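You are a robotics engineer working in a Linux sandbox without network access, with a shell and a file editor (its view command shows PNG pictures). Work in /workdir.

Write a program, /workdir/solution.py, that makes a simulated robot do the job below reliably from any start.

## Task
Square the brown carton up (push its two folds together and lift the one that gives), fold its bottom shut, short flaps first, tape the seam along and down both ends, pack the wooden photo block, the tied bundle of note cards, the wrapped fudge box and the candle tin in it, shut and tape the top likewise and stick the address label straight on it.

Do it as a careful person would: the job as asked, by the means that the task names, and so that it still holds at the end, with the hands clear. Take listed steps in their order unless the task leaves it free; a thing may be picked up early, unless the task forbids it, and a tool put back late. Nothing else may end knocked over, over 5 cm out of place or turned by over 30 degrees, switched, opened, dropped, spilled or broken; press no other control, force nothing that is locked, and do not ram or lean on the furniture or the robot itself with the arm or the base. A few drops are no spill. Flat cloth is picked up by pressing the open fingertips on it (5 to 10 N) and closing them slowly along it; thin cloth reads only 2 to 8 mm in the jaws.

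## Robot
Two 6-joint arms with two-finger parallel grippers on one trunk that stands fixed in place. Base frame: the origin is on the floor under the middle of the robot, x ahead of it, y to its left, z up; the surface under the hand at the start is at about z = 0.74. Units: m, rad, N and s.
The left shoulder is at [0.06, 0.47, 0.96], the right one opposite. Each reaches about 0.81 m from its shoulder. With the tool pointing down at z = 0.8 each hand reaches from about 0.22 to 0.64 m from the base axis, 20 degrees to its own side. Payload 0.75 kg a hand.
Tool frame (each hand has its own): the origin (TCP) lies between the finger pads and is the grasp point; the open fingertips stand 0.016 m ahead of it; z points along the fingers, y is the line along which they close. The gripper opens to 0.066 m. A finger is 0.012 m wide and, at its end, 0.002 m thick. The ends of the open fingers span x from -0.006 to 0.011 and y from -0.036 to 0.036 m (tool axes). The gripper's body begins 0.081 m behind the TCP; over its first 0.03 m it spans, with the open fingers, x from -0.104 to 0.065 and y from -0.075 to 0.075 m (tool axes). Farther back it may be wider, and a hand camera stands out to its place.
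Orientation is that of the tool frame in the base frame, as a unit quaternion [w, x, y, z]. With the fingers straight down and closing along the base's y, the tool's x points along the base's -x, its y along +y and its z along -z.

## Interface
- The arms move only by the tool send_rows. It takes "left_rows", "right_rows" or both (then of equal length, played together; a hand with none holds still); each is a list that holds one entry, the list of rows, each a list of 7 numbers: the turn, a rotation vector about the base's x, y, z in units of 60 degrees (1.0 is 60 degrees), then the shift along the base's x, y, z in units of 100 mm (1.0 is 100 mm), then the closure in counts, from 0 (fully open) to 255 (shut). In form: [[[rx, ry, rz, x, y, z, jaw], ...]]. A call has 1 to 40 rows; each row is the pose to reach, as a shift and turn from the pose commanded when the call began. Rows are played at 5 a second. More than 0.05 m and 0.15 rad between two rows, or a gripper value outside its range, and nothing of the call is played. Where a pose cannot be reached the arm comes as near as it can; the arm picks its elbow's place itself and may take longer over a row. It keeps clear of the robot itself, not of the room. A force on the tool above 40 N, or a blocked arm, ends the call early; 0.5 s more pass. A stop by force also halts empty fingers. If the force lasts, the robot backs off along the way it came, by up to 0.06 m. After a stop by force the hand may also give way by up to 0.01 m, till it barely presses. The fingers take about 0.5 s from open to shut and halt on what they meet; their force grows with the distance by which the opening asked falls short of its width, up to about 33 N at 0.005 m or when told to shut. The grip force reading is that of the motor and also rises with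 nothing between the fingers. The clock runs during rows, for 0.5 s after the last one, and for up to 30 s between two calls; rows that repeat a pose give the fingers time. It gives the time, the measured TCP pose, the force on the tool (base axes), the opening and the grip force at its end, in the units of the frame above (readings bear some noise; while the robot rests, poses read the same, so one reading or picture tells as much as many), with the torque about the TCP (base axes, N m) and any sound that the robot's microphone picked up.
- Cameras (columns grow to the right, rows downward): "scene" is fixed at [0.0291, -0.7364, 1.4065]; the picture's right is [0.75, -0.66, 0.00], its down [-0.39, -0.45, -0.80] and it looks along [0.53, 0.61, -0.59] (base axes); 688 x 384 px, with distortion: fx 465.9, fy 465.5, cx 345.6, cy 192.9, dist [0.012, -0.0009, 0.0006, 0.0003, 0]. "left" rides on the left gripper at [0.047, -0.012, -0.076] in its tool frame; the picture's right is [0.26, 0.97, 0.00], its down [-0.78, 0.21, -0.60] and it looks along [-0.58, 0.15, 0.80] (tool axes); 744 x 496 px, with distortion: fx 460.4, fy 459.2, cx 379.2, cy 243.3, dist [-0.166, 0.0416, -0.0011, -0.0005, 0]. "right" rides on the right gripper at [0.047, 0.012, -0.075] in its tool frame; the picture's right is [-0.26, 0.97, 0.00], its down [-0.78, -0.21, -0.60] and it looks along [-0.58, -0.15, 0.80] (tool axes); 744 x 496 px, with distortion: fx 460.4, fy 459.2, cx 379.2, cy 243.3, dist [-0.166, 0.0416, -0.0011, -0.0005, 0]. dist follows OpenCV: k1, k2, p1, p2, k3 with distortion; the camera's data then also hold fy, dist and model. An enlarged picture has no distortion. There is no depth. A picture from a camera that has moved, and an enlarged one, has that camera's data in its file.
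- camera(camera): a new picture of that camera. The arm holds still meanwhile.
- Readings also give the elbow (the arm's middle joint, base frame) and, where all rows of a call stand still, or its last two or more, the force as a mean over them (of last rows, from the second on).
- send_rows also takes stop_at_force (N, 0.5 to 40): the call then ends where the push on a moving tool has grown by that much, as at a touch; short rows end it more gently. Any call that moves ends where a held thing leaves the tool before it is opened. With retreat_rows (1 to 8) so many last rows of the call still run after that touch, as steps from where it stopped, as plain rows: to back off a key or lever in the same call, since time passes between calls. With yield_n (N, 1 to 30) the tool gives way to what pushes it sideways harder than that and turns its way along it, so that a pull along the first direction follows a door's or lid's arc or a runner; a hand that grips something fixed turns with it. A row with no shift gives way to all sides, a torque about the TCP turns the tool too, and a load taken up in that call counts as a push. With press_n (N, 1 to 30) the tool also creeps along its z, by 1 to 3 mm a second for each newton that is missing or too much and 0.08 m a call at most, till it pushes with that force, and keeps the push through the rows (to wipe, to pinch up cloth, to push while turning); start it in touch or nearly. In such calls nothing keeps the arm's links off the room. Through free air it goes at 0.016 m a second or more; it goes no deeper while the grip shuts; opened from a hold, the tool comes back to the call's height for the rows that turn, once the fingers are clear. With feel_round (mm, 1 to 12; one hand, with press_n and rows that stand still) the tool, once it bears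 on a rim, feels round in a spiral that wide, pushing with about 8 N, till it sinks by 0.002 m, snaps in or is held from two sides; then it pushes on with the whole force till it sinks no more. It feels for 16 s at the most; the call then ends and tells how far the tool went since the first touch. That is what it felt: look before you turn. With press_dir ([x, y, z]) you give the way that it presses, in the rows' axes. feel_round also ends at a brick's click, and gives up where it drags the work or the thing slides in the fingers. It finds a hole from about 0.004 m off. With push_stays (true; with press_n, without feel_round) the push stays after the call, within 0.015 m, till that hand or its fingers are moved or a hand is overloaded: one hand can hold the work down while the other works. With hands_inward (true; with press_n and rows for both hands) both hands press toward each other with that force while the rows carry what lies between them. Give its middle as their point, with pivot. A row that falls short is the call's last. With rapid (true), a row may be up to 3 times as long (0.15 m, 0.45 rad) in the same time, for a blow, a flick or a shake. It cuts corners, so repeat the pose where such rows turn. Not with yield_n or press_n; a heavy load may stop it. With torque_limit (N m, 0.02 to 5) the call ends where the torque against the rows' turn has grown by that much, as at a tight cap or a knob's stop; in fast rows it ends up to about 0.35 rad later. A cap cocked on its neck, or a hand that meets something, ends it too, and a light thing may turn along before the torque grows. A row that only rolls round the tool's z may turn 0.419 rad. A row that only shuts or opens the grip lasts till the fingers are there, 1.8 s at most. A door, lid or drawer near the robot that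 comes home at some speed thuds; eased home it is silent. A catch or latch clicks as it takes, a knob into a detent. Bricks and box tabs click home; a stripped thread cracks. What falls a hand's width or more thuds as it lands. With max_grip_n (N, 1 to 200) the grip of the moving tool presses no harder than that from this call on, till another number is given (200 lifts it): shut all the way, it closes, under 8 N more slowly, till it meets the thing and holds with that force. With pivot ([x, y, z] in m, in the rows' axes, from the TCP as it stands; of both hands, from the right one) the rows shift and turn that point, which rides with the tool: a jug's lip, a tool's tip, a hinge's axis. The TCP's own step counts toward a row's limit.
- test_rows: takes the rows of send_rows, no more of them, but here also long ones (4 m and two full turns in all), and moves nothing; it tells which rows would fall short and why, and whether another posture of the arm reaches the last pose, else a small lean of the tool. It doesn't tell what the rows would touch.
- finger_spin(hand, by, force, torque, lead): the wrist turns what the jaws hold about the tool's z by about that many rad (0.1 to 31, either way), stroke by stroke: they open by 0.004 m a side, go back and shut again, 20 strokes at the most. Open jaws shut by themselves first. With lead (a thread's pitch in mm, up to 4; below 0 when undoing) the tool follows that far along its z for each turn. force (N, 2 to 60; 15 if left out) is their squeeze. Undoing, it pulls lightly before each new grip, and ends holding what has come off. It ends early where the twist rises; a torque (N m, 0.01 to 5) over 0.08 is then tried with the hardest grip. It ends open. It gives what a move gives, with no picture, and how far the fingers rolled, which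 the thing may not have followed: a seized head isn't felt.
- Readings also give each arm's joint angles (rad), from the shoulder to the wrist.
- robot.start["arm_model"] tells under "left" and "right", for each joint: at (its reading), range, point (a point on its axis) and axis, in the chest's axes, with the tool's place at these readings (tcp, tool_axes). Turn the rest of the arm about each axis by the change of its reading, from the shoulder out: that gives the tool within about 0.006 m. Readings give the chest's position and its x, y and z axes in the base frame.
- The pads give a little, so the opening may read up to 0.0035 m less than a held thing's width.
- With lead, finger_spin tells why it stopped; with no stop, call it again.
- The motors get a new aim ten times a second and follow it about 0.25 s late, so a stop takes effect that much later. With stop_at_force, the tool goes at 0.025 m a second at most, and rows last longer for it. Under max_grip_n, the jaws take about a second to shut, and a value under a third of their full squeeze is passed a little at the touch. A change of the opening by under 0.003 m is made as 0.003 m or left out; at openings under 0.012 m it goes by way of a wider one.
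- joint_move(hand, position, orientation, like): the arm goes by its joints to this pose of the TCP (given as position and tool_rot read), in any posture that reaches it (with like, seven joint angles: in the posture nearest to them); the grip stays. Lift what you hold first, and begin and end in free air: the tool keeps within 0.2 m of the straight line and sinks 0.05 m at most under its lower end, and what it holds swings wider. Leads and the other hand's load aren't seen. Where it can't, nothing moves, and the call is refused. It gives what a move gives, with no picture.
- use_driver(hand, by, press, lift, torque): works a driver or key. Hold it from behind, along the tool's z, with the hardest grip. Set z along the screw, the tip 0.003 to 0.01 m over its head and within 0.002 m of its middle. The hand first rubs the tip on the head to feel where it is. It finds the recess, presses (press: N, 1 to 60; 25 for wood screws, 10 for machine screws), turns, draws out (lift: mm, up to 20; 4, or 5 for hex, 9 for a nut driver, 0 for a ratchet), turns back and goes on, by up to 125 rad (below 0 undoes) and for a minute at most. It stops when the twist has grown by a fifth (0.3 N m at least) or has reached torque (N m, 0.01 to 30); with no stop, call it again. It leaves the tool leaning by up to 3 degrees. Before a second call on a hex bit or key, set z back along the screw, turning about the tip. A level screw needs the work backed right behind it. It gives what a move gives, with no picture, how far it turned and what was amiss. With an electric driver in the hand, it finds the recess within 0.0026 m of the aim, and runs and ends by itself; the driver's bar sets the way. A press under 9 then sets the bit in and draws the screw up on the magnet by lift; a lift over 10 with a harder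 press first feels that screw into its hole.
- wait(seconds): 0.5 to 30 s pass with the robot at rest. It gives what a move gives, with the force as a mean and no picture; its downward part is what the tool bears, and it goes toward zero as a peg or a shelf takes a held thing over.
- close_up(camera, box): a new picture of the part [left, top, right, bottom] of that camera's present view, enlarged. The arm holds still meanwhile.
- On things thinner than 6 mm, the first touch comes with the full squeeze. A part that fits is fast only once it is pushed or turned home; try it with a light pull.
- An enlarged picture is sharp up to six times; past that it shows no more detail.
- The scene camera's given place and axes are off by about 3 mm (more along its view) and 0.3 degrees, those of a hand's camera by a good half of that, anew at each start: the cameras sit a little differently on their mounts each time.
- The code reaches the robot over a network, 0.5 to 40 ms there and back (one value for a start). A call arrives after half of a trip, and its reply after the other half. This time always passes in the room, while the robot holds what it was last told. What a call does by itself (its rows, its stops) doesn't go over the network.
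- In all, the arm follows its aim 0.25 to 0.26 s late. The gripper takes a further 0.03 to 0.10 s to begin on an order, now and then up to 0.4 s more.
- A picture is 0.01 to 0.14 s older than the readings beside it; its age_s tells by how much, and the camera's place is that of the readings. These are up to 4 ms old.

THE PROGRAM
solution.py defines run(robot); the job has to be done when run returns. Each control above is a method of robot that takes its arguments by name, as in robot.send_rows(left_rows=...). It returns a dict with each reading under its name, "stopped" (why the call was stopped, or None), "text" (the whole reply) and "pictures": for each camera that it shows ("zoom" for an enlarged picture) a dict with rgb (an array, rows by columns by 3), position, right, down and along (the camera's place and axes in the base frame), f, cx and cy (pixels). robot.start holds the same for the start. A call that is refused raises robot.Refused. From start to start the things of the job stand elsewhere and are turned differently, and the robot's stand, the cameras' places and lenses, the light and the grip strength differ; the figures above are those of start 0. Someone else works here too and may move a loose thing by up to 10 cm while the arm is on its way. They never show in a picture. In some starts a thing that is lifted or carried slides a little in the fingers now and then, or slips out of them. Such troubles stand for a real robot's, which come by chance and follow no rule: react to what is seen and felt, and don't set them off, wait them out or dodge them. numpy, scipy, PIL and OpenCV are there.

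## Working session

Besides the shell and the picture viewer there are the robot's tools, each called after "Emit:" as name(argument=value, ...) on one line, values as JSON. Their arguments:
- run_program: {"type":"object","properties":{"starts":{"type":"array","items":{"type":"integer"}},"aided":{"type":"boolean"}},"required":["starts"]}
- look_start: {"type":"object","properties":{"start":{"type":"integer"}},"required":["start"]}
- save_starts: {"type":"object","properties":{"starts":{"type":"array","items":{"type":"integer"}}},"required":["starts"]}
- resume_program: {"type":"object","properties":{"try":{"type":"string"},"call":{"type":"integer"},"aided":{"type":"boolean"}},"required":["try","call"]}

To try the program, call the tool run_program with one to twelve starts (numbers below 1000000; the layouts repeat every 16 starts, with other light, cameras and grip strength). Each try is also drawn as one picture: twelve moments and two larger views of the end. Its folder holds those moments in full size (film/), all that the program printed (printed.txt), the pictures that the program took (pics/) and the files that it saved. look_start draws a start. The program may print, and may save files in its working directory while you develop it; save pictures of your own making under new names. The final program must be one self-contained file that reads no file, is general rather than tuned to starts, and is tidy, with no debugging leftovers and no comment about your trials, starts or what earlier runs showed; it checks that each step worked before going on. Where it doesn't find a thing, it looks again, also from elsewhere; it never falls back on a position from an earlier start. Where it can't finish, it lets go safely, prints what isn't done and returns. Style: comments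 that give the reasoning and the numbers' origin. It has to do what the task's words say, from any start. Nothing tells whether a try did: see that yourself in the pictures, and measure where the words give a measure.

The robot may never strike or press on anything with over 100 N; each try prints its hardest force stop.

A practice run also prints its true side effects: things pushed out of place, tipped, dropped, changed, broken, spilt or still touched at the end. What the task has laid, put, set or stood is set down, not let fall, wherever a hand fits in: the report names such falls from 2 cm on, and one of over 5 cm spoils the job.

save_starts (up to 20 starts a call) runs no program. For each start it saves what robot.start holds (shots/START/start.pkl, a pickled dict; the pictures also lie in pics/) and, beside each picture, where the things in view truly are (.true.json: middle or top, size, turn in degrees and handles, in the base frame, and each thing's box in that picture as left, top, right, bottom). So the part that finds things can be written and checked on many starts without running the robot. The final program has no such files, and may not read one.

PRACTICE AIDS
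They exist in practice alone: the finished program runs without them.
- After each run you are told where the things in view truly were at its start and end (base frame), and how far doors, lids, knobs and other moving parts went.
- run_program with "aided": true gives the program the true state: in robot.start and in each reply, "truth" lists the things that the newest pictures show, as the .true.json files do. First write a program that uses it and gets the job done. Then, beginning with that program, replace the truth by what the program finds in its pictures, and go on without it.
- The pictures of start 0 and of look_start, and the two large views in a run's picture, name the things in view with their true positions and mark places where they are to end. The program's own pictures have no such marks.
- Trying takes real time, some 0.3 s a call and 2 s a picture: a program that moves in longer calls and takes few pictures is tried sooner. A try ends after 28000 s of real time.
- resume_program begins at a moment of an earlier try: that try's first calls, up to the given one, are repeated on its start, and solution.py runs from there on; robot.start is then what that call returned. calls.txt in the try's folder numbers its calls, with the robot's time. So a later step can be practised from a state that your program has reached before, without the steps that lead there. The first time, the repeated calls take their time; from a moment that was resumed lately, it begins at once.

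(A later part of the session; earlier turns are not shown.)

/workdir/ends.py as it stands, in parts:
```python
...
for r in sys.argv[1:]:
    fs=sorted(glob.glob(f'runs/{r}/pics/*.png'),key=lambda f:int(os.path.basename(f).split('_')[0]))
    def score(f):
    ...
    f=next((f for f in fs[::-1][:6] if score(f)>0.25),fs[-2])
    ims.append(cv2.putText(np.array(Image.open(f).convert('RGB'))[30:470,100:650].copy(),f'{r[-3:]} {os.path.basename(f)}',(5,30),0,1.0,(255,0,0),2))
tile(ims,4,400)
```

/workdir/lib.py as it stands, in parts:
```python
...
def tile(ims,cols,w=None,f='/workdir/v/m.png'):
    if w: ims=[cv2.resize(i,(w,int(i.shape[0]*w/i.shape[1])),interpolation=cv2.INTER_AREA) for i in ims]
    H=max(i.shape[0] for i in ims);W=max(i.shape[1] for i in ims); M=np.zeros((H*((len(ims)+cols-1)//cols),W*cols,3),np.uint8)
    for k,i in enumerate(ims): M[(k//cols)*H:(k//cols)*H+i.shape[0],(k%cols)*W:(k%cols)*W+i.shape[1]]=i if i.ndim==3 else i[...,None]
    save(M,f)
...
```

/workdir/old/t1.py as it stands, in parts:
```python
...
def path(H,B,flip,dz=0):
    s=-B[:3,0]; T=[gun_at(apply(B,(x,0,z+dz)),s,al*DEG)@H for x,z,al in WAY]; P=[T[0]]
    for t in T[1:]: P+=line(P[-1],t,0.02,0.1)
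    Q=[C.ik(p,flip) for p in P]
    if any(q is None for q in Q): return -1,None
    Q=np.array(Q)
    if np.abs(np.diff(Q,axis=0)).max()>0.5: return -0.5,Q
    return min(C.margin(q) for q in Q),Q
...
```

View /workdir/v/m.png

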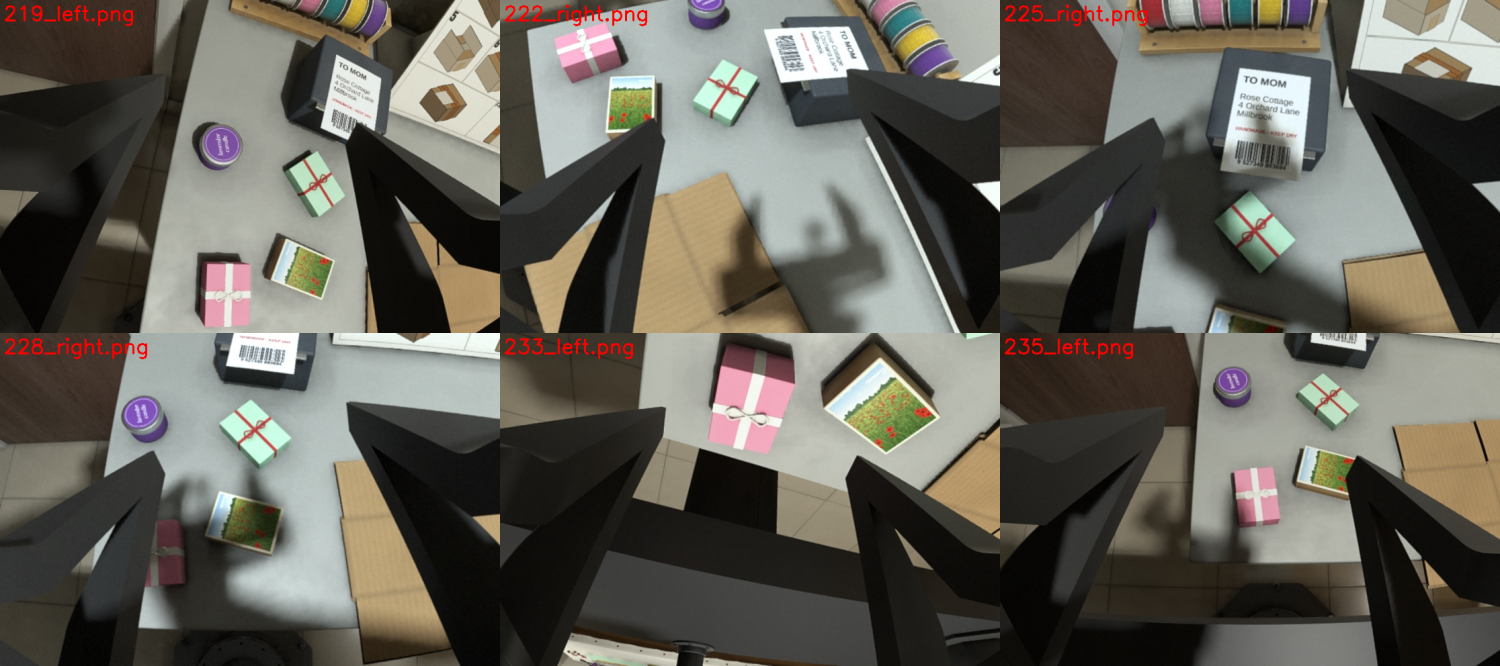

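```bash
cd /workdir && export OMP_NUM_THREADS=1; cmp solution.py runs/108_start132/solution.py && echo "solution.py is the one last run"; python3 - <<'EOF'
from lib import *
ims=[]
for r in ['107_start%d'%n for n in (126,127,128,129,130)]+['108_start%d'%n for n in (132,137,138)]:
    a=np.array(Image.open(f'runs/{r}/film.png').convert('RGB'))
    fs=sorted(glob.glob(f'runs/{r}/pics/*.png'),key=lambda f:int(os.path.basename(f).split('_')[0]))
    f=[f for f in fs if 'left' in f][-1]
    ims.append(cv2.putText(np.array(Image.open(f).convert('RGB'))[30:470,100:650].copy(),f'{r[-3:]} {os.path.basename(f)}',(5,30),0,1.0,(255,0,0),2))
tile(ims,4,400)
EOF
```

```text
solution.py is the one last run
```

View /workdir/v/m.png

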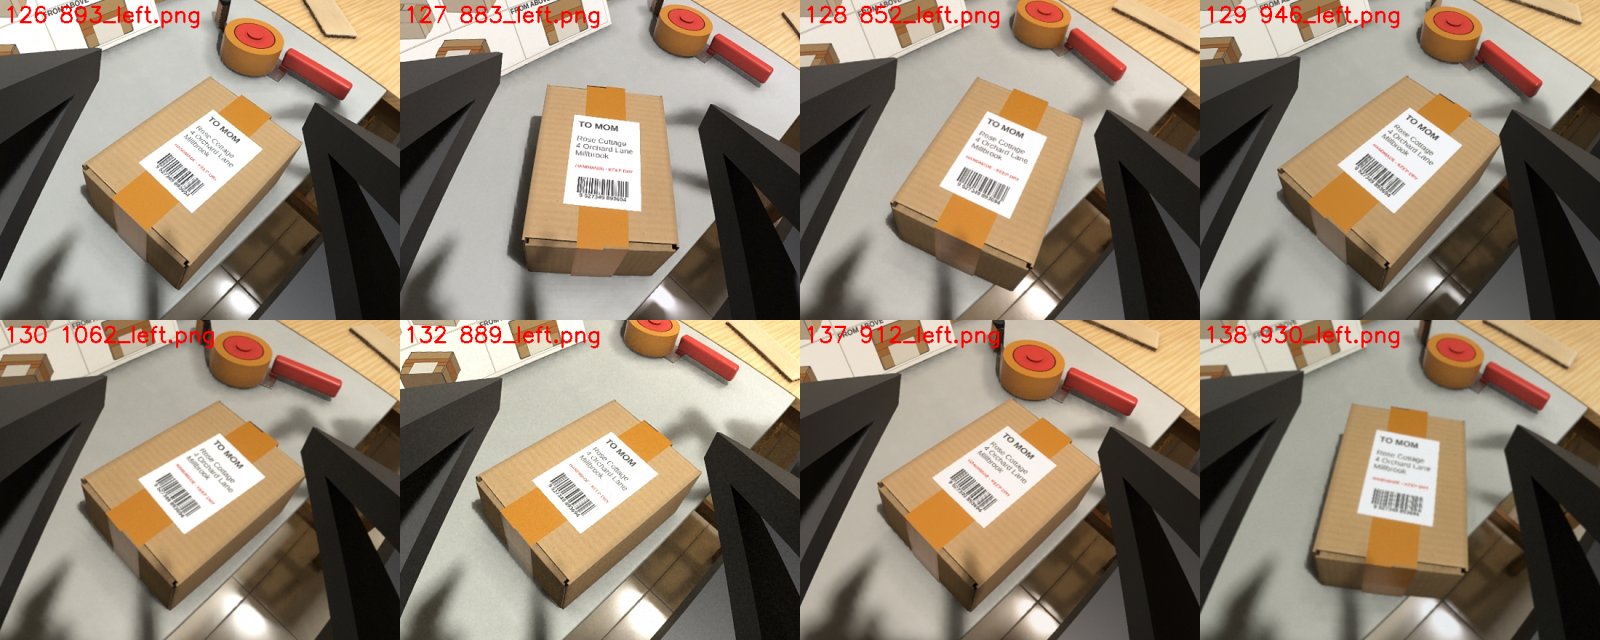

